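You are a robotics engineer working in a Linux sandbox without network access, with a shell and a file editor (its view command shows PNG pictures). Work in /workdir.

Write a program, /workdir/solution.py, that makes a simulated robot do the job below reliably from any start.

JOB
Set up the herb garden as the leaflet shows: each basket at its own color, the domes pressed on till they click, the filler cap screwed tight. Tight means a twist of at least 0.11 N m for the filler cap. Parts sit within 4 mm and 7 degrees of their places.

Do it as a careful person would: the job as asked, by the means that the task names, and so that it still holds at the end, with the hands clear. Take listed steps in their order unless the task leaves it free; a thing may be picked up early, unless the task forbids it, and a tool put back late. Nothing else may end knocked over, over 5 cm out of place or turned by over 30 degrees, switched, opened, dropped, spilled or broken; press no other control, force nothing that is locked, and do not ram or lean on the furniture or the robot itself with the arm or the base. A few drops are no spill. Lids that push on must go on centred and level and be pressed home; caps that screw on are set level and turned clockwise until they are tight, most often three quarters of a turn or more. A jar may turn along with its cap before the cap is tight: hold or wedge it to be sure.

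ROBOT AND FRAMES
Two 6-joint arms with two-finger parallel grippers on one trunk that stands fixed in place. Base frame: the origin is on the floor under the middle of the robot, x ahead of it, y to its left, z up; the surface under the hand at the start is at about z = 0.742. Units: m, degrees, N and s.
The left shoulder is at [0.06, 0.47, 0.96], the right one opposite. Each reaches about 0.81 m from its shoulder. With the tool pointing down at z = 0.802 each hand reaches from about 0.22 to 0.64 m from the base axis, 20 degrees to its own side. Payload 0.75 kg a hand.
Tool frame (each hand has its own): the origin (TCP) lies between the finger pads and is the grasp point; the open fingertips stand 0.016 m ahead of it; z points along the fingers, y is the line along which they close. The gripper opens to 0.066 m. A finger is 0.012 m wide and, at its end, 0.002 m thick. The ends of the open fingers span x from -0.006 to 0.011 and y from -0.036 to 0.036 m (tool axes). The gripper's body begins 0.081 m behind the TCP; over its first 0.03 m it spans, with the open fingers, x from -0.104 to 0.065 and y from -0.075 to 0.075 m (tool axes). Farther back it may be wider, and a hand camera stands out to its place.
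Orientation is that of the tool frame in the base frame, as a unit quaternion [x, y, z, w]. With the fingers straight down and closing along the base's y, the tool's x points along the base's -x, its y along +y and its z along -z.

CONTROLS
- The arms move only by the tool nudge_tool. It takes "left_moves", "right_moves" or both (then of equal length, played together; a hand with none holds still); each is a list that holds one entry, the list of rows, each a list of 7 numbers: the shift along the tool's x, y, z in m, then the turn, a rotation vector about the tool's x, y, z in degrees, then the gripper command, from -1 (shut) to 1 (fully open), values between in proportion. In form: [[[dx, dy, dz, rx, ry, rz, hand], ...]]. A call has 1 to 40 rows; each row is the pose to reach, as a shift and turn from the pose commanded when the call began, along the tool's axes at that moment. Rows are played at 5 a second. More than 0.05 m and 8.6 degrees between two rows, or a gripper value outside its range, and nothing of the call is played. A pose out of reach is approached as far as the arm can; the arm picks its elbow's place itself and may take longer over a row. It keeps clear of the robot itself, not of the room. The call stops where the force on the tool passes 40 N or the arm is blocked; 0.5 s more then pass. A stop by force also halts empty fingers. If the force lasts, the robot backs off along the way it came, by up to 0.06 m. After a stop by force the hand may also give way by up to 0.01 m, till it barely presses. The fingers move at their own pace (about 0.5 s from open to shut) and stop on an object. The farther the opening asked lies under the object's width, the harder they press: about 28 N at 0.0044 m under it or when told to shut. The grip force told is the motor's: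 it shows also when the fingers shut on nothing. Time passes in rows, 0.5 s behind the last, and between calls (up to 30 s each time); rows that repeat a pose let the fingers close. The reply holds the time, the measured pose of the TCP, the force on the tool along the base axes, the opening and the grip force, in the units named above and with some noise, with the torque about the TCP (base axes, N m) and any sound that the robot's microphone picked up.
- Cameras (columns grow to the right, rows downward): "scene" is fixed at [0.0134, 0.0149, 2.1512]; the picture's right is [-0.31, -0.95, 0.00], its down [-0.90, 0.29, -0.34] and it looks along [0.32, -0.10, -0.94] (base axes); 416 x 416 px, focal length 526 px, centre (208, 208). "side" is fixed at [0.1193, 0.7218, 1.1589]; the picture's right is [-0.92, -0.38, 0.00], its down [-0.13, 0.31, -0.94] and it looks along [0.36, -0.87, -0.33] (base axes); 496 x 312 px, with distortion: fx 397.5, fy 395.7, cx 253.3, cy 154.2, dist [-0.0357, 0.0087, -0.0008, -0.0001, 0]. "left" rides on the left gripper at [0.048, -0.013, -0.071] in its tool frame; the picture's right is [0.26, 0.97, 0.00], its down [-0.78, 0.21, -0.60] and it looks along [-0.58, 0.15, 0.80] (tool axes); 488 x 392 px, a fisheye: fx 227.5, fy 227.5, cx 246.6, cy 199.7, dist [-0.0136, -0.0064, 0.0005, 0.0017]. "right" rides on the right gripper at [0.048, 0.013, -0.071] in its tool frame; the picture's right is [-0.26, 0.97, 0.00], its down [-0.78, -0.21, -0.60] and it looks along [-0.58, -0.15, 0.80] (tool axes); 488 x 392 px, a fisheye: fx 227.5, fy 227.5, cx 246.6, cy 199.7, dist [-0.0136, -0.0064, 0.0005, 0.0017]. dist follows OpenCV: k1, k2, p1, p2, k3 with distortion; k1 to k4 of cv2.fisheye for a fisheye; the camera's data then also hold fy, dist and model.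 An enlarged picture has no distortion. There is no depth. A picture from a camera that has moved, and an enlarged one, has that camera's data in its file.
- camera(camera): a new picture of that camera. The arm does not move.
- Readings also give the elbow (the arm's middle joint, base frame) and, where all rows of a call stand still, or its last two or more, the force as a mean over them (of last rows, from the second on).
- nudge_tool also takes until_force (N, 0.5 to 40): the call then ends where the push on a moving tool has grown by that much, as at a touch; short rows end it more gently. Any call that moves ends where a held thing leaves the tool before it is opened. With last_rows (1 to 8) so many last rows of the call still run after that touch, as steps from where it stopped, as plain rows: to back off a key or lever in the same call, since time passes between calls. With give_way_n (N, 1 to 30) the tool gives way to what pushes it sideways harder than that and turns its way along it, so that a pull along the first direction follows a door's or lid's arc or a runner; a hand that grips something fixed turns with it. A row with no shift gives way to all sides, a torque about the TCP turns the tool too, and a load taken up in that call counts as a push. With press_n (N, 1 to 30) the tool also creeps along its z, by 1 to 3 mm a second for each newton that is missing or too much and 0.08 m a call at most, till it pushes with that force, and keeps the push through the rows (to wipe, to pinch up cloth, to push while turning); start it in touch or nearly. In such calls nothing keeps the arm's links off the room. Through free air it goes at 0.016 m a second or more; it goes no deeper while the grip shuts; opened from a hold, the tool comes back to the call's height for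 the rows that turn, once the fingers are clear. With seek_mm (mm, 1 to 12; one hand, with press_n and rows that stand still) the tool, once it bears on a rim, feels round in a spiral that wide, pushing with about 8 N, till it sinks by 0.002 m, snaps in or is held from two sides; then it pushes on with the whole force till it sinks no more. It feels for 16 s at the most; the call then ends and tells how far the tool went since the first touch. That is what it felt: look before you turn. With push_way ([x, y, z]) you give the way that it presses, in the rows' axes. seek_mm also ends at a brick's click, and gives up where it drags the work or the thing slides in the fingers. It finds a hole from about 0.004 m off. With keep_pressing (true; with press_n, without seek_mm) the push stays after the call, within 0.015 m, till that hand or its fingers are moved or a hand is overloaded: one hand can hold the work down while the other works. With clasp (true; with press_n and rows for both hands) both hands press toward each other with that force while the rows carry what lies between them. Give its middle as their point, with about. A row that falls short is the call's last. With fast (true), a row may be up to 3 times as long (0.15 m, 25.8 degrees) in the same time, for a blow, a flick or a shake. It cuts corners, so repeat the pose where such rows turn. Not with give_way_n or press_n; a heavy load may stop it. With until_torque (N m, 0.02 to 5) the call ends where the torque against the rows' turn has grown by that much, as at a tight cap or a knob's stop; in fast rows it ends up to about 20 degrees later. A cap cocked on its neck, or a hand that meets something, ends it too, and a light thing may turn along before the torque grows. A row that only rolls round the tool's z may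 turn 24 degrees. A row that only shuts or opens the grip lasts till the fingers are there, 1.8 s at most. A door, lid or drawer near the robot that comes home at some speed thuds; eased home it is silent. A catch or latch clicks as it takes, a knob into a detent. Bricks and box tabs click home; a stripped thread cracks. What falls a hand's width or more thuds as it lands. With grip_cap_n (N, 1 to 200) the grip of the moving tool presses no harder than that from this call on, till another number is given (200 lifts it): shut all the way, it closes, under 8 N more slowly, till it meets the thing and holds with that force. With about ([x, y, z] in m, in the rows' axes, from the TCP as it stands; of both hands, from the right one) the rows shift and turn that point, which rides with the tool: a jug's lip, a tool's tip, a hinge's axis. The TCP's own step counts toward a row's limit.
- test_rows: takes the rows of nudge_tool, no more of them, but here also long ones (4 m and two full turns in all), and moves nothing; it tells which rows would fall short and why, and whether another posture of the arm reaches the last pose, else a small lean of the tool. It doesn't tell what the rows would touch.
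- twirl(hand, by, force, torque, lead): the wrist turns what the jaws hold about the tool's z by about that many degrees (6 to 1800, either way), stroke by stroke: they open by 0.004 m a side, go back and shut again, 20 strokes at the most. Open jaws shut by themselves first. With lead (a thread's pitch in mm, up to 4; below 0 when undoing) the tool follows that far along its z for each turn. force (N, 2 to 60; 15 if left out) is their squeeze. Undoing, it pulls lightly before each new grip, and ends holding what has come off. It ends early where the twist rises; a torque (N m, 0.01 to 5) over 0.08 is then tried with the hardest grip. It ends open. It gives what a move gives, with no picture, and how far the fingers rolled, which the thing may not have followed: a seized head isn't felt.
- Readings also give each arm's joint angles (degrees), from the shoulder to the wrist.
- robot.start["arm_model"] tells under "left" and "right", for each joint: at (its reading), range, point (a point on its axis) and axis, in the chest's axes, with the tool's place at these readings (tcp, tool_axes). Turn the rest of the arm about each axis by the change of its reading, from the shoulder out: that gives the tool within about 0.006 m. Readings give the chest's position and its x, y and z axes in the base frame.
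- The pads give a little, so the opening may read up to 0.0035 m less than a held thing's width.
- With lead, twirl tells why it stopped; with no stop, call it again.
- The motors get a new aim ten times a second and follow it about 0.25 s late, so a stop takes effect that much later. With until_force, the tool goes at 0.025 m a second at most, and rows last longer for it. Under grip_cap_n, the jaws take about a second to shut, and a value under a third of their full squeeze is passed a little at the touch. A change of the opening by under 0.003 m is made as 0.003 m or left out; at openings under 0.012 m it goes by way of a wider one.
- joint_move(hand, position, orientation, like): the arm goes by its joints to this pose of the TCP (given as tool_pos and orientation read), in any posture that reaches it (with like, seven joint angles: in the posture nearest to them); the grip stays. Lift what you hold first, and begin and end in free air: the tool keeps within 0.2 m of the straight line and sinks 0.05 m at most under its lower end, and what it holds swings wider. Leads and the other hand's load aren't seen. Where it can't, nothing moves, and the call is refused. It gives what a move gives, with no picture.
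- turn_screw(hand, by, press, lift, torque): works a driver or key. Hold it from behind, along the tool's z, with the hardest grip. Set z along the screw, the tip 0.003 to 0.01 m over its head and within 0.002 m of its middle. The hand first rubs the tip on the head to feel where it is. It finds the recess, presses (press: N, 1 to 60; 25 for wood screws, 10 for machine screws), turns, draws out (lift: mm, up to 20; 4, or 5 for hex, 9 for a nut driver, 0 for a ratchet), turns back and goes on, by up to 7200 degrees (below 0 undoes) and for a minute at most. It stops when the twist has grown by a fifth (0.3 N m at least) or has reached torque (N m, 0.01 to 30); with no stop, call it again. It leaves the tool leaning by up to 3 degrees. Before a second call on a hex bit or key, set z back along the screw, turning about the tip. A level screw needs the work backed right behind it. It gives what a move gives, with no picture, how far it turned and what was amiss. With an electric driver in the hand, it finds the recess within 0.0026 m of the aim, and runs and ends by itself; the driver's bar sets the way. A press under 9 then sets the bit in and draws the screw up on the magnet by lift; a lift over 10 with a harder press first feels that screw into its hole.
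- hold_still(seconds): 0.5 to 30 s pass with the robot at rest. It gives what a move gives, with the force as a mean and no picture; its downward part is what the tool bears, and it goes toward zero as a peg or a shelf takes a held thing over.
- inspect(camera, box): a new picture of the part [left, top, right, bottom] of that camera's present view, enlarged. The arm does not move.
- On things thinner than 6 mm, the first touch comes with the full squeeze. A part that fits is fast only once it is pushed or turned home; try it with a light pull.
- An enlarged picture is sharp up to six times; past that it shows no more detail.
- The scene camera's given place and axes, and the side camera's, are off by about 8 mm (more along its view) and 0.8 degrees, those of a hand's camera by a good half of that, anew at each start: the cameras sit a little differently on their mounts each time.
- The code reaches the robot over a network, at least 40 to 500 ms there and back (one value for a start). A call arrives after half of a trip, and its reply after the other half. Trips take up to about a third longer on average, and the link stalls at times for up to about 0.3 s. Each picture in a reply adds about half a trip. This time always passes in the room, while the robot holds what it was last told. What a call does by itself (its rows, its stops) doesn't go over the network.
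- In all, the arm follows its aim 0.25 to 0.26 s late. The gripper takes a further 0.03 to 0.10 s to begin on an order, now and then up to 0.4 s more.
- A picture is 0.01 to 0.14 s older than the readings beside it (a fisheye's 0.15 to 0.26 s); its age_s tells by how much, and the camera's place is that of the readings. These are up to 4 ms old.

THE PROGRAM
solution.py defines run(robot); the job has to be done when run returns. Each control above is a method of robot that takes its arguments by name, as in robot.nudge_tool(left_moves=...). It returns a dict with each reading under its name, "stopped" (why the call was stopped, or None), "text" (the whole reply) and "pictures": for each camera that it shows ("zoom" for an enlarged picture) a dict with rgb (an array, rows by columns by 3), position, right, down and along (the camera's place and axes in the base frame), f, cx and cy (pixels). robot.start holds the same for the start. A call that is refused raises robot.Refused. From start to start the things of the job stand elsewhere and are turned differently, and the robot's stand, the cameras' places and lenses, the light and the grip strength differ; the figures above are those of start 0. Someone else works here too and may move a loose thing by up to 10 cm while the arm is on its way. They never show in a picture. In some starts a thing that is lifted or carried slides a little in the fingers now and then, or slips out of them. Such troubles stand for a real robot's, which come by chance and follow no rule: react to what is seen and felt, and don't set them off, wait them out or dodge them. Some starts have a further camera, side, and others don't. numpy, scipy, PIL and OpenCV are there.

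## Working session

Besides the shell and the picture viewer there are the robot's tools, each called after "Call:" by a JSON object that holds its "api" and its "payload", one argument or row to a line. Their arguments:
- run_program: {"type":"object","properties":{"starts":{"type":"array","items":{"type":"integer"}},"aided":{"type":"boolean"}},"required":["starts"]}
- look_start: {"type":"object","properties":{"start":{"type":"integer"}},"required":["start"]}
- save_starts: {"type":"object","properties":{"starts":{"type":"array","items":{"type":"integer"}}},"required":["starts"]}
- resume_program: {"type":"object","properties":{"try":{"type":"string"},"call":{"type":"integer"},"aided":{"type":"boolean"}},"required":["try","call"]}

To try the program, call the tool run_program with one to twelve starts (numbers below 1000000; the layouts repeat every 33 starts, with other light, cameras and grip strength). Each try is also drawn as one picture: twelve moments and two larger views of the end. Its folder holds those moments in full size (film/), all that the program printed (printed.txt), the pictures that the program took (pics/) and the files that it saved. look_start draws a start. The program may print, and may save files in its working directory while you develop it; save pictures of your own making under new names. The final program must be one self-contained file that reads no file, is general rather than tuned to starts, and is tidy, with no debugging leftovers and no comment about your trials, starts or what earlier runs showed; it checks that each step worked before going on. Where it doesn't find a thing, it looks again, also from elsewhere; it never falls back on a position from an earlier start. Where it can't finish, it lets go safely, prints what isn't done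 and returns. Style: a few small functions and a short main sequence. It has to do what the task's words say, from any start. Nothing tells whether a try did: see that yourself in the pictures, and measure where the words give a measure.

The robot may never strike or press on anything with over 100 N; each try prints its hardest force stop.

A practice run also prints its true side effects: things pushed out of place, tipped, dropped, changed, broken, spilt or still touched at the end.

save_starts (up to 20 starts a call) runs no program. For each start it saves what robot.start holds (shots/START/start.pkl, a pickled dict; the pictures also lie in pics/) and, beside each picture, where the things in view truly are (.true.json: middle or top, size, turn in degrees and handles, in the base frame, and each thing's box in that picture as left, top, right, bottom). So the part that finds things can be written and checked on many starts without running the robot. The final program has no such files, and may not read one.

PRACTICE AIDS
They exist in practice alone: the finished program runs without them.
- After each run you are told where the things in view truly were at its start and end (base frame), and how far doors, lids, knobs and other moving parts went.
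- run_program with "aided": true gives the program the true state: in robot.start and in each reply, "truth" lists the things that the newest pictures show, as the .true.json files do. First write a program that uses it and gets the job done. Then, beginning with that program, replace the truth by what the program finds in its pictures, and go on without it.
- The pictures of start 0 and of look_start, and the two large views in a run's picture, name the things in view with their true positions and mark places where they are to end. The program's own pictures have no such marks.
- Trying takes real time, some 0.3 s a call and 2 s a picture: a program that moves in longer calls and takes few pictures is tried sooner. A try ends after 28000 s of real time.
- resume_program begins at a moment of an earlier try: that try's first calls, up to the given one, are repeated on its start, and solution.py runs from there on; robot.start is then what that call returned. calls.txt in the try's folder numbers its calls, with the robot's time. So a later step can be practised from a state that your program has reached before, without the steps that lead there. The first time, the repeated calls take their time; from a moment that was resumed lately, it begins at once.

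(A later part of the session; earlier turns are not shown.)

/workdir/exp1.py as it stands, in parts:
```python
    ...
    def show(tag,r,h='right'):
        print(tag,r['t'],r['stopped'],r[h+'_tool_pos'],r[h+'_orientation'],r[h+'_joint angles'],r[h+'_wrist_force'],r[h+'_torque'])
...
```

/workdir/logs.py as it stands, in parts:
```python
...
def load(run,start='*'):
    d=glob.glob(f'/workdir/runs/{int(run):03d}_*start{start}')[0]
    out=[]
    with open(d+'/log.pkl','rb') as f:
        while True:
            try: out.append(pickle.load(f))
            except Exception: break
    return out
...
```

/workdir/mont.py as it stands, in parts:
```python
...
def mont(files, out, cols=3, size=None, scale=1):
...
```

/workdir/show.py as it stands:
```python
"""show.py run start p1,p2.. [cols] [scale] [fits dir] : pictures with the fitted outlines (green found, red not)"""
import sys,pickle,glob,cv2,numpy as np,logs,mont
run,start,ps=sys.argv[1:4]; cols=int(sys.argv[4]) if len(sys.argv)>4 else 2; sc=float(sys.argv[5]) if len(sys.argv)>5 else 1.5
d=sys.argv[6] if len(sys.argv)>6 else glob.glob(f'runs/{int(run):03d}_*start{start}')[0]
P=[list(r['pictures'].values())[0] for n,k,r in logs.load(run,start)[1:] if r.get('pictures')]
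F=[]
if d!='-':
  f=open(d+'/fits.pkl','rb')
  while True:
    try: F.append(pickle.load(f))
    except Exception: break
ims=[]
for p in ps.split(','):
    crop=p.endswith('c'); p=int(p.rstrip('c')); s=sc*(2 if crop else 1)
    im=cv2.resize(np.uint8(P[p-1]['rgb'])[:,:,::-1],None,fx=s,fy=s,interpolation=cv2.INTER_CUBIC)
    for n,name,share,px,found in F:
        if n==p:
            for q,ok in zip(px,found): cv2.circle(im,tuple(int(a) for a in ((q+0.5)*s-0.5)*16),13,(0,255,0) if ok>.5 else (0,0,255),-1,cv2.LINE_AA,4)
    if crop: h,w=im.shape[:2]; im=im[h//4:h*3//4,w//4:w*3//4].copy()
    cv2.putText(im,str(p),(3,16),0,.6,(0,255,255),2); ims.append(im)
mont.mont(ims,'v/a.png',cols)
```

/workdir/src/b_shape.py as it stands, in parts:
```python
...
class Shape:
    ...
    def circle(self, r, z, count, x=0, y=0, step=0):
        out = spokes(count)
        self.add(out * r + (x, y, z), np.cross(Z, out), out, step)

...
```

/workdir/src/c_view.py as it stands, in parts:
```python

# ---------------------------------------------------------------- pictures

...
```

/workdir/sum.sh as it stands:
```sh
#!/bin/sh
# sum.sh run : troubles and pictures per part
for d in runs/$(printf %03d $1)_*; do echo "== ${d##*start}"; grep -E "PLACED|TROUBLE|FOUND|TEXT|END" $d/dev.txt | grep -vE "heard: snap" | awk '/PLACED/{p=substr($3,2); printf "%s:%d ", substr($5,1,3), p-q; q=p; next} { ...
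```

Call:
{"api": "run_program", "payload": {
  "starts": [46,47,48,49,50,51,52,53]
}}

```text
start 46: the program ran to its end; ended at 1080 s after 659 calls; force stops 0; side effects: none; picture: runs/020_start46/film.png
truly, at the start (base frame, m): herb garden tank middle [0.469, -0.151, 0.77], turned -98.0 degrees; garden pump middle [0.344, -0.335, 0.76], turned -39.0 degrees; herb garden deck middle [0.362, 0.138, 0.753], turned -104.0 degrees; green pod basket middle [0.317, -0.42, 0.762], turned -110.0 degrees; peat sponge middle [0.566, -0.216, 0.765], turned -124.0 degrees; yellow pod basket middle [0.267, -0.057, 0.762], turned -151.0 degrees; peat sponge middle [0.475, -0.359, 0.765], turned 79.0 degrees; blue pod basket middle [0.249, -0.393, 0.762], turned -33.0 degrees; peat sponge middle [0.607, -0.053, 0.765], turned 173.0 degrees; purple pod basket middle [0.238, -0.221, 0.762], turned -95.0 degrees; peat sponge middle [0.287, -0.294, 0.765], turned 72.0 degrees; orange pod basket middle [0.309, -0.19, 0.762], turned -177.0 degrees; peat sponge middle [0.555, -0.29, 0.765], turned 37.0 degrees; lamp post middle [0.256, -0.467, 0.745], turned -104.0 degrees; grow lamp middle [0.49, -0.5, 0.753], turned 20.0 degrees; filler cap middle [0.326, -0.254, 0.746], turned -14.0 degrees
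truly, at the end (base frame, m): herb garden tank middle [0.469, -0.151, 0.77], turned -98.0 degrees; garden pump middle [0.491, -0.083, 0.766], turned 81.0 degrees; herb garden deck middle [0.457, -0.15, 0.813], turned -98.0 degrees; green pod basket middle [0.461, -0.037, 0.797], turned 133.0 degrees; peat sponge middle [0.454, -0.092, 0.803], turned -118.0 degrees; yellow pod basket middle [0.455, -0.091, 0.797], turned -174.0 degrees; peat sponge middle [0.43, -0.261, 0.803], turned 103.0 degrees; blue pod basket middle [0.446, -0.147, 0.797], turned -11.0 degrees; peat sponge middle [0.462, -0.036, 0.803], turned 167.0 degrees; purple pod basket middle [0.438, -0.204, 0.797], turned -147.0 degrees; peat sponge middle [0.437, -0.204, 0.803], turned 64.0 degrees; orange pod basket middle [0.429, -0.26, 0.797], turned 144.0 degrees; peat sponge middle [0.447, -0.147, 0.803], turned 58.0 degrees; lamp post middle [0.522, -0.159, 0.847], turned -98.0 degrees; grow lamp middle [0.474, -0.153, 0.914], turned -98.0 degrees; filler cap middle [0.475, -0.253, 0.817], turned 8.0 degrees

start 47: the program ran to its end; ended at 1376 s after 734 calls; force stops 0; side effects: none; picture: runs/020_start47/film.png
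truly, at the start (base frame, m): herb garden tank middle [0.445, -0.124, 0.768], turned 78.0 degrees; garden pump middle [0.264, -0.569, 0.758], turned 163.0 degrees; herb garden deck middle [0.304, 0.131, 0.75], turned 88.0 degrees; green pod basket middle [0.275, -0.336, 0.76], turned 109.0 degrees; peat sponge middle [0.321, -0.151, 0.763], turned 90.0 degrees; yellow pod basket middle [0.249, -0.082, 0.76], turned 16.0 degrees; peat sponge middle [0.275, -0.196, 0.763], turned -155.0 degrees; blue pod basket middle [0.344, -0.421, 0.76], turned 178.0 degrees; peat sponge middle [0.418, -0.353, 0.763], turned 11.0 degrees; purple pod basket middle [0.211, -0.263, 0.76], turned -101.0 degrees; peat sponge middle [0.213, -0.334, 0.763], turned -123.0 degrees; orange pod basket middle [0.2, -0.15, 0.76], turned -120.0 degrees; peat sponge middle [0.466, -0.345, 0.763], turned -28.0 degrees; lamp post middle [0.288, -0.479, 0.743], turned -93.0 degrees; grow lamp middle [0.56, -0.532, 0.75], turned -122.0 degrees; filler cap middle [0.43, -0.417, 0.743], turned 22.0 degrees
truly, at the end (base frame, m): herb garden tank middle [0.447, -0.124, 0.768], turned 77.0 degrees; garden pump middle [0.421, -0.191, 0.764], turned -104.0 degrees; herb garden deck middle [0.461, -0.126, 0.81], turned 77.0 degrees; green pod basket middle [0.447, -0.24, 0.795], turned 109.0 degrees; peat sponge middle [0.497, -0.019, 0.801], turned -98.0 degrees; yellow pod basket middle [0.459, -0.186, 0.795], turned 19.0 degrees; peat sponge middle [0.486, -0.074, 0.801], turned 125.0 degrees; blue pod basket middle [0.473, -0.129, 0.795], turned -165.0 degrees; peat sponge middle [0.447, -0.24, 0.801], turned 20.0 degrees; purple pod basket middle [0.486, -0.073, 0.795], turned 167.0 degrees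; peat sponge middle [0.473, -0.129, 0.801], turned -4.0 degrees; orange pod basket middle [0.497, -0.019, 0.795], turned 91.0 degrees; peat sponge middle [0.459, -0.186, 0.801], turned -5.0 degrees; lamp post middle [0.395, -0.113, 0.845], turned -103.0 degrees; grow lamp middle [0.442, -0.123, 0.912], turned 77.0 degrees; filler cap middle [0.451, -0.022, 0.814], turned -155.0 degrees
sponge: it does not show in its place

start 48: the program ran to its end; ended at 1666 s after 917 calls; force stops 0; side effects: none; picture: runs/020_start48/film.png
truly, at the start (base frame, m): herb garden tank middle [0.489, 0.073, 0.766], turned -77.0 degrees; garden pump middle [0.472, -0.149, 0.756], turned 99.0 degrees; herb garden deck middle [0.265, 0.295, 0.749], turned -79.0 degrees; green pod basket middle [0.327, -0.168, 0.758], turned -127.0 degrees; peat sponge middle [0.367, 0.096, 0.761], turned -35.0 degrees; yellow pod basket middle [0.367, 0.013, 0.758], turned 177.0 degrees; peat sponge middle [0.529, 0.265, 0.761], turned -66.0 degrees; blue pod basket middle [0.43, -0.232, 0.758], turned -152.0 degrees; peat sponge middle [0.417, -0.093, 0.761], turned 150.0 degrees; purple pod basket middle [0.319, -0.091, 0.758], turned -80.0 degrees; peat sponge middle [0.633, -0.006, 0.761], turned -118.0 degrees; orange pod basket middle [0.298, 0.071, 0.758], turned -108.0 degrees; peat sponge middle [0.489, -0.367, 0.761], turned 167.0 degrees; lamp post middle [0.425, -0.332, 0.741], turned -78.0 degrees; grow lamp middle [0.628, -0.201, 0.749], turned -82.0 degrees; filler cap middle [0.515, -0.214, 0.742], turned 49.0 degrees
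truly, at the end (base frame, m): herb garden tank middle [0.484, 0.071, 0.766], turned -77.0 degrees; garden pump middle [0.479, 0.142, 0.762], turned -78.0 degrees; herb garden deck middle [0.472, 0.067, 0.809], turned -77.0 degrees; green pod basket middle [0.435, 0.175, 0.793], turned -119.0 degrees; peat sponge middle [0.448, 0.12, 0.799], turned -68.0 degrees; yellow pod basket middle [0.448, 0.119, 0.793], turned 160.0 degrees; peat sponge middle [0.436, 0.176, 0.799], turned -101.0 degrees; blue pod basket middle [0.459, 0.066, 0.793], turned 49.0 degrees; peat sponge middle [0.458, 0.067, 0.799], turned -145.0 degrees; purple pod basket middle [0.472, 0.009, 0.793], turned -68.0 degrees; peat sponge middle [0.472, 0.01, 0.799], turned 92.0 degrees; orange pod basket middle [0.484, -0.048, 0.793], turned -113.0 degrees; peat sponge middle [0.484, -0.047, 0.799], turned -165.0 degrees; lamp post middle [0.537, 0.084, 0.843], turned 103.0 degrees; grow lamp middle [0.34, -0.076, 0.749], turned -67.0 degrees; filler cap middle [0.526, -0.023, 0.813], turned -53.0 degrees
dome: it does not show in its place
lamp: it is not between the fingers
lamp: it or its place does not show
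lamp: it is not between the fingers
lamp: it is not between the fingers
lamp: it is not between the fingers
lamp: it is not between the fingers
lamp: it is not between the fingers
lamp: it is not between the fingers
Stopped, as the lamp could not be fitted. Not done: lamp

start 49: the program ran to its end; ended at 916 s after 601 calls; force stops 0; side effects: none; picture: runs/020_start49/film.png
truly, at the start (base frame, m): herb garden tank middle [0.514, -0.18, 0.779], turned -92.0 degrees; garden pump middle [0.531, -0.385, 0.769], turned 83.0 degrees; herb garden deck middle [0.36, 0.064, 0.762], turned -98.0 degrees; green pod basket middle [0.406, -0.404, 0.771], turned 144.0 degrees; peat sponge middle [0.661, -0.176, 0.774], turned -136.0 degrees; yellow pod basket middle [0.333, -0.149, 0.771], turned 114.0 degrees; peat sponge middle [0.624, -0.244, 0.774], turned 94.0 degrees; blue pod basket middle [0.293, -0.345, 0.771], turned -91.0 degrees; peat sponge middle [0.318, -0.513, 0.774], turned 168.0 degrees; purple pod basket middle [0.354, -0.326, 0.771], turned 175.0 degrees; peat sponge middle [0.4, -0.261, 0.774], turned 15.0 degrees; orange pod basket middle [0.341, -0.228, 0.771], turned -75.0 degrees; peat sponge middle [0.4, -0.198, 0.774], turned -104.0 degrees; lamp post middle [0.387, -0.586, 0.754], turned -93.0 degrees; grow lamp middle [0.635, -0.522, 0.762], turned 8.0 degrees; filler cap middle [0.473, -0.413, 0.755], turned -105.0 degrees
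truly, at the end (base frame, m): herb garden tank middle [0.514, -0.18, 0.779], turned -92.0 degrees; garden pump middle [0.527, -0.111, 0.775], turned -92.0 degrees; herb garden deck middle [0.501, -0.179, 0.822], turned -92.0 degrees; green pod basket middle [0.495, -0.064, 0.806], turned -133.0 degrees; peat sponge middle [0.495, -0.064, 0.812], turned -152.0 degrees; yellow pod basket middle [0.493, -0.122, 0.806], turned 172.0 degrees; peat sponge middle [0.491, -0.178, 0.812], turned 123.0 degrees; blue pod basket middle [0.49, -0.179, 0.806], turned -93.0 degrees; peat sponge middle [0.485, -0.292, 0.812], turned -179.0 degrees; purple pod basket middle [0.487, -0.236, 0.806], turned 111.0 degrees; peat sponge middle [0.487, -0.236, 0.812], turned 42.0 degrees; orange pod basket middle [0.486, -0.293, 0.806], turned -107.0 degrees; peat sponge middle [0.492, -0.122, 0.812], turned -167.0 degrees; lamp post middle [0.387, -0.586, 0.754], turned -93.0 degrees; grow lamp middle [0.635, -0.522, 0.762], turned 8.0 degrees; filler cap middle [0.53, -0.281, 0.826], turned -62.0 degrees
dome: it is not where it was
dome: it is not where it was
dome: it is not where it was
dome: it is not where it was
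dome: it is not where it was
dome: no grip reaches both the part and its place
dome: no grip reaches both the part and its place
dome: no grip reaches both the part and its place
dome: no grip reaches both the part and its place
Stopped, as the dome could not be fitted. Not done: lamp, post, dome, dome, dome, dome, dome

start 50: the program ran to its end; ended at 1627 s after 921 calls; force stops 0; side effects: none; picture: runs/020_start50/film.png
truly, at the start (base frame, m): herb garden tank middle [0.472, -0.098, 0.767], turned -95.0 degrees; garden pump middle [0.453, -0.294, 0.757], turned -103.0 degrees; herb garden deck middle [0.305, 0.157, 0.749], turned -93.0 degrees; green pod basket middle [0.336, -0.307, 0.759], turned -95.0 degrees; peat sponge middle [0.375, -0.06, 0.762], turned 111.0 degrees; yellow pod basket middle [0.298, -0.065, 0.759], turned -69.0 degrees; peat sponge middle [0.58, -0.053, 0.762], turned 70.0 degrees; blue pod basket middle [0.256, -0.305, 0.759], turned -113.0 degrees; peat sponge middle [0.52, -0.34, 0.762], turned -22.0 degrees; purple pod basket middle [0.239, -0.212, 0.759], turned -95.0 degrees; peat sponge middle [0.296, -0.514, 0.762], turned -87.0 degrees; orange pod basket middle [0.284, -0.156, 0.759], turned 89.0 degrees; peat sponge middle [0.49, -0.42, 0.762], turned 83.0 degrees; lamp post middle [0.307, -0.443, 0.742], turned -107.0 degrees; grow lamp middle [0.611, -0.451, 0.75], turned 87.0 degrees; filler cap middle [0.335, -0.238, 0.742], turned 10.0 degrees
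truly, at the end (base frame, m): herb garden tank middle [0.472, -0.099, 0.767], turned -95.0 degrees; herb garden deck middle [0.461, -0.097, 0.809], turned -95.0 degrees; green pod basket middle [0.46, 0.017, 0.794], turned 125.0 degrees; peat sponge middle [0.454, -0.04, 0.8], turned 169.0 degrees; yellow pod basket middle [0.454, -0.04, 0.794], turned -72.0 degrees; peat sponge middle [0.46, 0.018, 0.8], turned 50.0 degrees; blue pod basket middle [0.449, -0.097, 0.794], turned -118.0 degrees; peat sponge middle [0.45, -0.096, 0.8], turned -2.0 degrees; purple pod basket middle [0.444, -0.152, 0.794], turned -144.0 degrees; peat sponge middle [0.439, -0.209, 0.8], turned -33.0 degrees; orange pod basket middle [0.439, -0.209, 0.794], turned 53.0 degrees; peat sponge middle [0.445, -0.152, 0.8], turned 122.0 degrees; lamp post middle [0.525, -0.104, 0.844], turned -95.0 degrees; grow lamp middle [0.477, -0.1, 0.911], turned -95.0 degrees; filler cap middle [0.484, -0.2, 0.814], turned 20.0 degrees; pod dome middle [0.46, 0.017, 0.824], turned -112.0 degrees
dome: it is not where it was
pump: it does not go in

start 51: the program ran to its end; ended at 1386 s after 938 calls; force stops 0; side effects: none; picture: runs/020_start51/film.png
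truly, at the start (base frame, m): herb garden tank middle [0.556, -0.159, 0.781], turned -87.0 degrees; garden pump middle [0.422, -0.586, 0.771], turned 61.0 degrees; herb garden deck middle [0.354, 0.094, 0.763], turned -87.0 degrees; green pod basket middle [0.437, -0.319, 0.773], turned 51.0 degrees; peat sponge middle [0.695, -0.249, 0.776], turned -84.0 degrees; yellow pod basket middle [0.388, -0.148, 0.773], turned 153.0 degrees; peat sponge middle [0.684, -0.083, 0.776], turned -72.0 degrees; blue pod basket middle [0.337, -0.358, 0.773], turned 4.0 degrees; peat sponge middle [0.409, -0.236, 0.776], turned 23.0 degrees; purple pod basket middle [0.34, -0.298, 0.773], turned -94.0 degrees; peat sponge middle [0.478, -0.564, 0.776], turned -108.0 degrees; orange pod basket middle [0.347, -0.219, 0.773], turned -96.0 degrees; peat sponge middle [0.457, -0.454, 0.776], turned -153.0 degrees; lamp post middle [0.447, -0.514, 0.756], turned -90.0 degrees; grow lamp middle [0.628, -0.489, 0.763], turned 82.0 degrees; filler cap middle [0.49, -0.401, 0.756], turned -105.0 degrees
truly, at the end (base frame, m): herb garden tank middle [0.556, -0.16, 0.781], turned -88.0 degrees; garden pump middle [0.566, -0.091, 0.777], turned -88.0 degrees; herb garden deck middle [0.544, -0.161, 0.823], turned -89.0 degrees; green pod basket middle [0.529, -0.047, 0.808], turned 126.0 degrees; peat sponge middle [0.532, -0.162, 0.814], turned -174.0 degrees; yellow pod basket middle [0.529, -0.106, 0.808], turned 138.0 degrees; peat sponge middle [0.529, -0.047, 0.814], turned -57.0 degrees; blue pod basket middle [0.532, -0.162, 0.808], turned -55.0 degrees; peat sponge middle [0.53, -0.105, 0.814], turned 36.0 degrees; purple pod basket middle [0.532, -0.218, 0.808], turned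 -153.0 degrees; peat sponge middle [0.534, -0.275, 0.814], turned -78.0 degrees; orange pod basket middle [0.534, -0.275, 0.808], turned -109.0 degrees; peat sponge middle [0.532, -0.218, 0.814], turned -145.0 degrees; lamp post middle [0.609, -0.158, 0.858], turned 92.0 degrees; grow lamp middle [0.562, -0.16, 0.925], turned -88.0 degrees; filler cap middle [0.579, -0.26, 0.827], turned 16.0 degrees
sponge: it does not show in its place
dome: it is not where it was
dome: it is not where it was
dome: it is not where it was
lamp: it is not between the fingers
lamp: it is not between the fingers
lamp: it is not between the fingers
lamp: it does not show in its place

start 52: the program ran to its end; ended at 2106 s after 1209 calls; force stops 0; side effects: none; picture: runs/020_start52/film.png
truly, at the start (base frame, m): herb garden tank middle [0.477, -0.127, 0.778], turned -83.0 degrees; garden pump middle [0.398, -0.545, 0.768], turned 40.0 degrees; herb garden deck middle [0.281, 0.238, 0.761], turned -98.0 degrees; green pod basket middle [0.272, -0.341, 0.77], turned -114.0 degrees; peat sponge middle [0.396, -0.338, 0.773], turned 172.0 degrees; yellow pod basket middle [0.252, -0.041, 0.77], turned -178.0 degrees; peat sponge middle [0.306, -0.189, 0.773], turned -1.0 degrees; blue pod basket middle [0.253, -0.428, 0.77], turned 136.0 degrees; peat sponge middle [0.321, -0.244, 0.773], turned -37.0 degrees; purple pod basket middle [0.241, -0.222, 0.77], turned -130.0 degrees; peat sponge middle [0.336, -0.068, 0.773], turned -96.0 degrees; orange pod basket middle [0.254, -0.145, 0.77], turned 172.0 degrees; peat sponge middle [0.381, -0.484, 0.773], turned 161.0 degrees; lamp post middle [0.246, -0.515, 0.753], turned -99.0 degrees; grow lamp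 middle [0.508, -0.465, 0.761], turned -90.0 degrees; filler cap middle [0.375, -0.405, 0.754], turned 83.0 degrees
truly, at the end (base frame, m): herb garden tank middle [0.477, -0.127, 0.778], turned -83.0 degrees; garden pump middle [0.479, -0.057, 0.774], turned -83.0 degrees; herb garden deck middle [0.465, -0.13, 0.821], turned -83.0 degrees; green pod basket middle [0.44, -0.017, 0.805], turned 105.0 degrees; peat sponge middle [0.461, -0.189, 0.811], turned -178.0 degrees; yellow pod basket middle [0.447, -0.074, 0.805], turned 132.0 degrees; peat sponge middle [0.447, -0.075, 0.811], turned -50.0 degrees; blue pod basket middle [0.452, -0.131, 0.805], turned 159.0 degrees; peat sponge middle [0.452, -0.13, 0.811], turned -31.0 degrees; purple pod basket middle [0.46, -0.189, 0.805], turned 153.0 degrees; peat sponge middle [0.44, -0.018, 0.811], turned -101.0 degrees; orange pod basket middle [0.467, -0.245, 0.805], turned 166.0 degrees; peat sponge middle [0.467, -0.245, 0.811], turned 169.0 degrees; lamp post middle [0.246, -0.515, 0.753], turned -99.0 degrees; grow lamp middle [0.508, -0.465, 0.761], turned -90.0 degrees; filler cap middle [0.51, -0.225, 0.825], turned 75.0 degrees
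purple basket: it is not between the fingers
dome: it is not where it was
dome: it is not where it was
dome: it is not where it was
dome: it is not where it was
dome: it is not where it was
dome: it is not where it was
dome: it is not where it was
dome: it is not where it was
dome: no camera shows the dome
dome: it is not where it was
dome: no camera shows the dome
dome: no camera shows the dome
dome: it is not where it was
dome: no camera shows the dome
Stopped, as the dome could not be fitted. Not done: lamp, post, dome

start 53: the program ran to its end; ended at 1762 s after 868 calls; force stops 0; side effects: none; picture: runs/020_start53/film.png
truly, at the start (base frame, m): herb garden tank middle [0.46, 0.03, 0.766], turned -82.0 degrees; garden pump middle [0.455, -0.19, 0.756], turned -64.0 degrees; herb garden deck middle [0.248, 0.217, 0.749], turned -74.0 degrees; green pod basket middle [0.416, -0.307, 0.758], turned -111.0 degrees; peat sponge middle [0.404, -0.195, 0.761], turned -37.0 degrees; yellow pod basket middle [0.267, 0.004, 0.758], turned 19.0 degrees; peat sponge middle [0.547, -0.148, 0.761], turned -107.0 degrees; blue pod basket middle [0.346, -0.193, 0.758], turned -88.0 degrees; peat sponge middle [0.283, -0.21, 0.761], turned 153.0 degrees; purple pod basket middle [0.263, -0.121, 0.758], turned -71.0 degrees; peat sponge middle [0.329, -0.117, 0.761], turned -167.0 degrees; orange pod basket middle [0.342, -0.045, 0.758], turned 179.0 degrees; peat sponge middle [0.59, -0.134, 0.761], turned -83.0 degrees; lamp post middle [0.367, -0.391, 0.741], turned -88.0 degrees; grow lamp middle [0.664, -0.299, 0.749], turned -73.0 degrees; filler cap middle [0.536, -0.261, 0.742], turned -104.0 degrees
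truly, at the end (base frame, m): herb garden tank middle [0.457, 0.03, 0.766], turned -81.0 degrees; herb garden deck middle [0.446, 0.027, 0.809], turned -81.0 degrees; green pod basket middle [0.416, 0.137, 0.793], turned -135.0 degrees; peat sponge middle [0.442, -0.032, 0.799], turned -39.0 degrees; yellow pod basket middle [0.425, 0.082, 0.793], turned 26.0 degrees; peat sponge middle [0.433, 0.027, 0.799], turned -99.0 degrees; blue pod basket middle [0.433, 0.027, 0.793], turned -20.0 degrees; peat sponge middle [0.453, -0.087, 0.799], turned 116.0 degrees; purple pod basket middle [0.443, -0.032, 0.793], turned -166.0 degrees; peat sponge middle [0.416, 0.138, 0.799], turned -101.0 degrees; orange pod basket middle [0.452, -0.088, 0.793], turned 158.0 degrees; peat sponge middle [0.425, 0.082, 0.799], turned -94.0 degrees; lamp post middle [0.51, 0.038, 0.844], turned -81.0 degrees; grow lamp middle [0.463, 0.031, 0.911], turned -81.0 degrees; filler cap middle [0.493, -0.066, 0.813], turned -119.0 degrees; pod dome middle [0.425, 0.082, 0.824], turned -153.0 degrees
dome: it is not where it was
dome: it is not where it was
dome: it is not where it was
dome: it is not where it was
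```

```bash
cd /workdir; ./sum.sh 20 | sed 's/TROUBLE it //g; s/FOUND \([a-z]*\) table/F/g; s/  */ /g; s/\] \[[^}]*}/]}/g'
```

```text
== 46
pum:29 dec:16 fil:13 dec:0 gre:11 yel:8 blu:8 pur:8 ora:8 spo:8 spo:8 spo:8 spo:8 spo:8 dom:10 dom:16 dom:17 dom:17 dom:15 pos:26 lam:20 {659 p262 END cpu 112} 
== 47
pum:41 dec:15 fil:16 dec:0 gre:12 yel:8 blu:8 pur:8 ora:9 {315 p125 does not show in its place} {323 p128 FOUND sponge orange basket [ 0.5 -0.02 0.8 ]} spo:11 spo:8 spo:8 spo:8 spo:8 dom:13 dom:18 dom:17 dom:16 dom:18 pos:35 lam:20 {734 p297 END cpu 121} 
== 48
pum:39 dec:18 fil:20 dec:0 gre:15 yel:8 blu:8 pur:9 ora:9 spo:9 spo:8 spo:10 spo:8 spo:8 dom:10 dom:10 {573 p227 does not show in its place} {584 p230 FOUND dome blue basket [0.46 0.07 0.82]} dom:43 dom:11 dom:11 pos:39 {760 p305 is not between the fingers} {774 p316 F [0.34 0.07 0.75]} {790 p324 or its place does not show} {814 p338 F [ 0.34 -0.08 0.75]} {819 p340 is not between the fingers} {833 p351 F [ 0.34 -0.08 0.75]} {838 p353 is not between the fingers} {852 p364 F [ 0.34 -0.08 0.75]} {857 p366 is not between the fingers} {871 p377 F [ 0.34 -0.08 0.75]} {876 p379 is not between the fingers} {890 p390 F [ 0.34 -0.08 0.75]} {895 p392 is not between the fingers} {909 p403 F [ 0.34 -0.08 0.75]} {914 p405 is not between the fingers} {914 p405 TROUBLE the lamp could not be fitted} {917 p405 END cpu 153} 
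== 49
pum:50 dec:28 fil:15 dec:0 gre:12 yel:8 blu:9 pur:8 ora:8 spo:8 spo:8 spo:8 spo:8 spo:8 {418 p179 is not where it was} {432 p190 F [0.54 0.27 0.76]} {434 p191 is not where it was} {448 p202 F [0.54 0.28 0.76]} {450 p203 is not where it was} {464 p214 F [0.54 0.27 0.76]} {466 p215 is not where it was} {480 p226 F [0.54 0.28 0.76]} {482 p227 is not where it was} {512 p246 F [0.54 0.26 0.76]} {512 p246 TROUBLE no grip reaches both the part and its place} {540 p264 F [0.54 0.26 0.76]} {540 p264 TROUBLE no grip reaches both the part and its place} {570 p283 F [0.54 0.26 0.76]} {570 p283 TROUBLE no grip reaches both the part and its place} {598 p301 F [0.54 0.26 0.76]} {598 p301 TROUBLE no grip reaches both the part and its place} {598 p301 TROUBLE the dome could not be fitted} {601 p301 END cpu 91} 
== 50
{38 p19 is not where it was} {51 p29 F [0.66 0.09 0.75]} {245 p139 does not go in} {269 p152 F [ 0.25 -0.51 0.76]} pum:160 dec:38 fil:14 dec:0 gre:20 yel:8 blu:8 pur:8 ora:8 spo:8 spo:8 spo:8 spo:8 spo:8 dom:11 dom:10 dom:10 dom:35 dom:13 pos:22 lam:20 {921 p425 END cpu 120} 
== 51
pum:61 dec:37 fil:19 dec:0 gre:10 yel:8 blu:8 pur:8 ora:8 spo:8 spo:8 {431 p183 does not show in its place} {439 p186 FOUND sponge blue basket [ 0.53 -0.16 0.81]} spo:11 spo:8 spo:8 dom:14 dom:18 {585 p240 is not where it was} {598 p250 F [0.37 0.03 0.76]} {600 p251 is not where it was} {613 p261 F [0.37 0.02 0.76]} {615 p262 is not where it was} {628 p272 F [0.37 0.02 0.76]} dom:49 dom:12 dom:18 pos:31 {828 p354 is not between the fingers} {841 p364 F [ 0.53 -0.5 0.76]} {852 p369 is not between the fingers} {865 p379 F [ 0.53 -0.5 0.76]} {876 p384 is not between the fingers} {889 p394 F [ 0.54 -0.5 0.76]} {924 p414 does not show in its place} {935 p417 FOUND lamp post [ 0.56 -0.16 0.92]} lam:73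 {938 p417 END cpu 148} 
== 52
pum:75 dec:29 fil:27 dec:0 gre:12 yel:8 blu:8 {355 p161 is not between the fingers} {369 p172 FOUND purple basket table [ 0.26 -0.29 0.77]} pur:21 ora:8 spo:8 spo:8 spo:9 spo:8 spo:8 dom:10 dom:28 dom:15 {658 p288 is not where it was} {672 p299 F [ 0.29 -0.07 0.76]} {674 p300 is not where it was} {688 p311 F [ 0.29 -0.08 0.76]} {690 p312 is not where it was} {704 p323 F [ 0.29 -0.07 0.76]} {706 p324 is not where it was} {732 p341 F [ 0.29 -0.08 0.76]} {734 p342 is not where it was} {788 p372 F [ 0.29 -0.08 0.76]} dom:101 {821 p384 is not where it was} {835 p395 F [0.35 0.05 0.76]} {837 p396 is not where it was} {851 p407 F [0.35 0.05 0.76]} {853 p408 is not where it was} {924 p446 TROUBLE no camera shows the dome} {963 p469 F [0.36 0.05 0.76]} {965 p470 is not where it was} {1036 p508 TROUBLE no camera shows the dome} {1107 p546 TROUBLE no camera shows the dome} {1133 p563 F [0.35 0.03 0.76]} {1135 p564 is not where it was} {1206 p602 TROUBLE no camera shows the dome} {1206 p602 TROUBLE the dome could not be fitted} {1209 p602 END cpu 238} 
== 53
pum:47 dec:24 fil:29 dec:0 gre:15 yel:8 blu:8 pur:8 ora:8 spo:10 spo:9 spo:8 spo:8 spo:8 dom:10 dom:21 dom:10 dom:12 {615 p244 is not where it was} {628 p254 F [0.38 0.21 0.75]} {630 p255 is not where it was} {643 p265 F [0.38 0.21 0.75]} {645 p266 is not where it was} {658 p276 F [0.37 0.21 0.75]} {660 p277 is not where it was} {724 p311 F [0.38 0.22 0.75]} dom:84 pos:33 lam:20 {868 p380 END cpu 142} 
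```

```bash
cd /workdir && cat > shw.py <<'E'
"""shw.py cols scale run:start:p[c],p.. ... : like show.py over several tries"""
import sys,subprocess,cv2,mont,os
cols,sc=int(sys.argv[1]),sys.argv[2]; ims=[]
import pickle,glob,numpy as np,logs
for a in sys.argv[3:]:
    run,start,ps=a.split(':'); d=glob.glob(f'runs/{int(run):03d}_*start{start}')[0]
    P=[list(r['pictures'].values())[0] for n,k,r in logs.load(run,start)[1:] if r.get('pictures')]
    F=[]; f=open(d+'/fits.pkl','rb')
    while True:
        try: F.append(pickle.load(f))
        except Exception: break
    for p in ps.split(','):
        crop='c' in p; raw='r' in p; p=int(p.rstrip('cr')); s=float(sc)*(2 if crop else 1)
        im=cv2.resize(np.uint8(P[p-1]['rgb'])[:,:,::-1],None,fx=s,fy=s,interpolation=cv2.INTER_CUBIC)
        for n,name,share,px,found in F:
            if n==p and not raw:
                for q,ok in zip(px,found): cv2.circle(im,tuple(int(a) for a in ((q+0.5)*s-0.5)*16),13,(0,255,0) if ok>.5 else (0,0,255),-1,cv2.LINE_AA,4)
        if crop: h,w=im.shape[:2]; u=int(float(os.environ.get('UP',0.1))*h); im=im[h//4-u:h*3//4-u,w//4:w*3//4].copy()
        cv2.putText(im,f'{start}:{p}',(3,16),0,.6,(0,255,255),2); ims.append(im)
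    del P
mont.mont(ims,'v/a.png',cols)
E
UP=0.25 python3 shw.py 3 1 20:49:179c,191c 20:51:240c 20:52:288c,384c 20:53:244c; for a in "49 p179" "51 p240" "52 p288" "52 p384" "53 p244" "50 p19"; do set -- $a; grep " $2 .*fit.*dome" runs/020_start$1/dev.txt | tail -1; done; cat src/c_view.py | sed -n 55,92p
```

```text
 418  662 p179    fit left dome 0.71 63 m 0.60 [-0.8 -3.3 -0.6 -0.1  0.1 -0. ]
 585  900 p240    fit right dome 0.72 62 m 0.69 [ 0.4  3.3  1.5 -1.  -0.2 -0. ]
 658 1154 p288    fit right dome 0.58 61 m 0.49 [-0.4  1.3 -0.4  0.6  1.2  0. ]
 821 1423 p384    fit right dome 0.56 62 m 0.49 [ 0.5 -0.9 -0.2 -0.   0.   0. ]
 615 1246 p244    fit left dome 0.59 44 m 0.47 [ 1.2 -0.1 -0.1 -0.   0.   0. ]
  38   95 p19    fit left dome 0.08 61 m -1.23 [ 2.  -1.7  0.1 -0.   0.   0. ]
        """How far inside the picture these points of the base frame lie, in pixels."""
        pixels = self.pixels(points)
        return np.minimum(pixels, self.size - pixels).min()

    def around(self, point, radius):
        """Middle and half side of a square in the picture that holds all within the radius of a point."""
        return self.pixels(point), self.f[0] * radius / np.linalg.norm(point - self.T[:3, 3])

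    def sample(self, pixels, image=None):
        image = self.rgb if image is None else image
        grid = np.asarray(pixels, np.float32).reshape(len(pixels), -1, 2)
        values = cv2.remap(image, grid, None, cv2.INTER_LINEAR, borderMode=cv2.BORDER_REPLICATE)
        return values.reshape(np.shape(pixels)[:-1] + image.shape[2:])

    def outline(self, edges, T):
        """Pixels and outward normals of edge points of a part whose pose in the camera is T."""
        points = apply(T, edges[:, :3])
        pixels = self.project(points)
        along = unit(self.project(points + 1e-4 * edges[:, 3:6] @ T[:3, :3].T) - pixels)
        outward = self.project(points + 1e-4 * edges[:, 6:9] @ T[:3, :3].T) - pixels
        normals = along[:, ::-1] * (1, -1)
        return pixels, normals * np.where((normals * outward).sum(1) < 0, -1, 1)[:, None]

    def steps(self, pixels, normals, signs, reach):
        """Offsets and strengths of the colour steps along each normal, a row for each point."""
        offsets = np.arange(-np.ceil(reach) - 1.5, np.ceil(reach) + 1.6, 0.5)
        line = pixels[:, None] + offsets[:, None] * normals[:, None]
        along = (normals[:, ::-1] * (1, -1))[:, None]
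        colours = sum(self.sample(line + k * along) for k in (-1, 0, 1)) / 3
        colours = ndimage.gaussian_filter1d(colours, 0.8, axis=1, mode='nearest')
        slope = colours[:, 2:] - colours[:, :-2]
        light = slope.mean(2)
        size = np.sqrt(light ** 2 + 2 * slope.var(2))
        before, here, after = size[:, :-2], size[:, 1:-1], size[:, 2:]
        peak = (here > before) & (here >= after) & (light[:, 1:-1] * signs[:, None] >= 0)
        shift = 0.25 * (after - before) / np.maximum(2 * here - before - after, 1e-6)
        strength = np.where(peak, here / (colours[:, 2:-2].mean(2) + 40), 0)
        return offsets[2:-2] + np.clip(shift, -0.5, 0.5), strength
```

View /workdir/v/a.png

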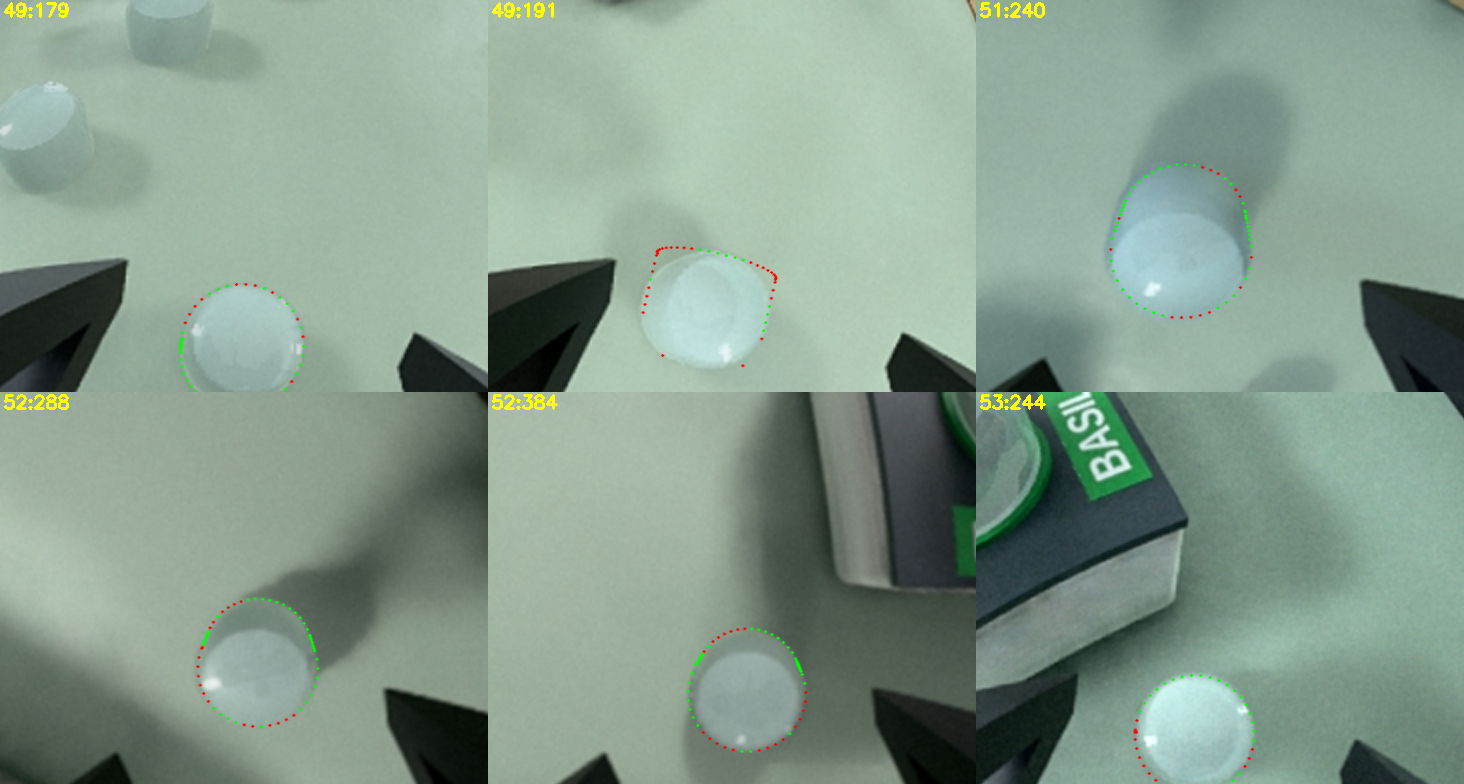

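```bash
cd /workdir && wc -l src/*.py && ls
```

```text
   57 src/a_kin.py
  144 src/b_shape.py
   92 src/c_view.py
  114 src/d_fit.py
   84 src/dev.py
  205 src/e_parts.py
   55 src/f_chain.py
  176 src/g_belief.py
  118 src/h_map.py
  154 src/i_arm.py
  160 src/j_bench.py
  139 src/k_plan.py
  117 src/l_look.py
  226 src/m_handle.py
   85 src/n_finish.py
   76 src/y_main.py
 2002 total
__pycache__
an1.py
an3.py
an4.py
armfit.pkl
armfit.py
armfit2.py
armfit3.py
boxfit.py
build.sh
chk.py
cmds.py
diag.py
dump.py
ed.py
ev.py
ev2.py
exp1.py
exp2.py
exp3.py
extra.pkl
fing.pkl
fing.py
fing2.py
geo.py
geo0.pkl
geo1.pkl
geo1a.pkl
geo2.py
geo_init.py
lay.py
lib.py
logs.py
low.sh
maps.py
mock.py
mock_patch.py
mockall.sh
mont.py
obs
pics
replay.py
rp
runs
seg.sh
shots
show.py
shw.py
solution.py
src
src_014
start0
sum.sh
surv.py
t.py
t2.py
v
x.py
x1.py
x2.py
```

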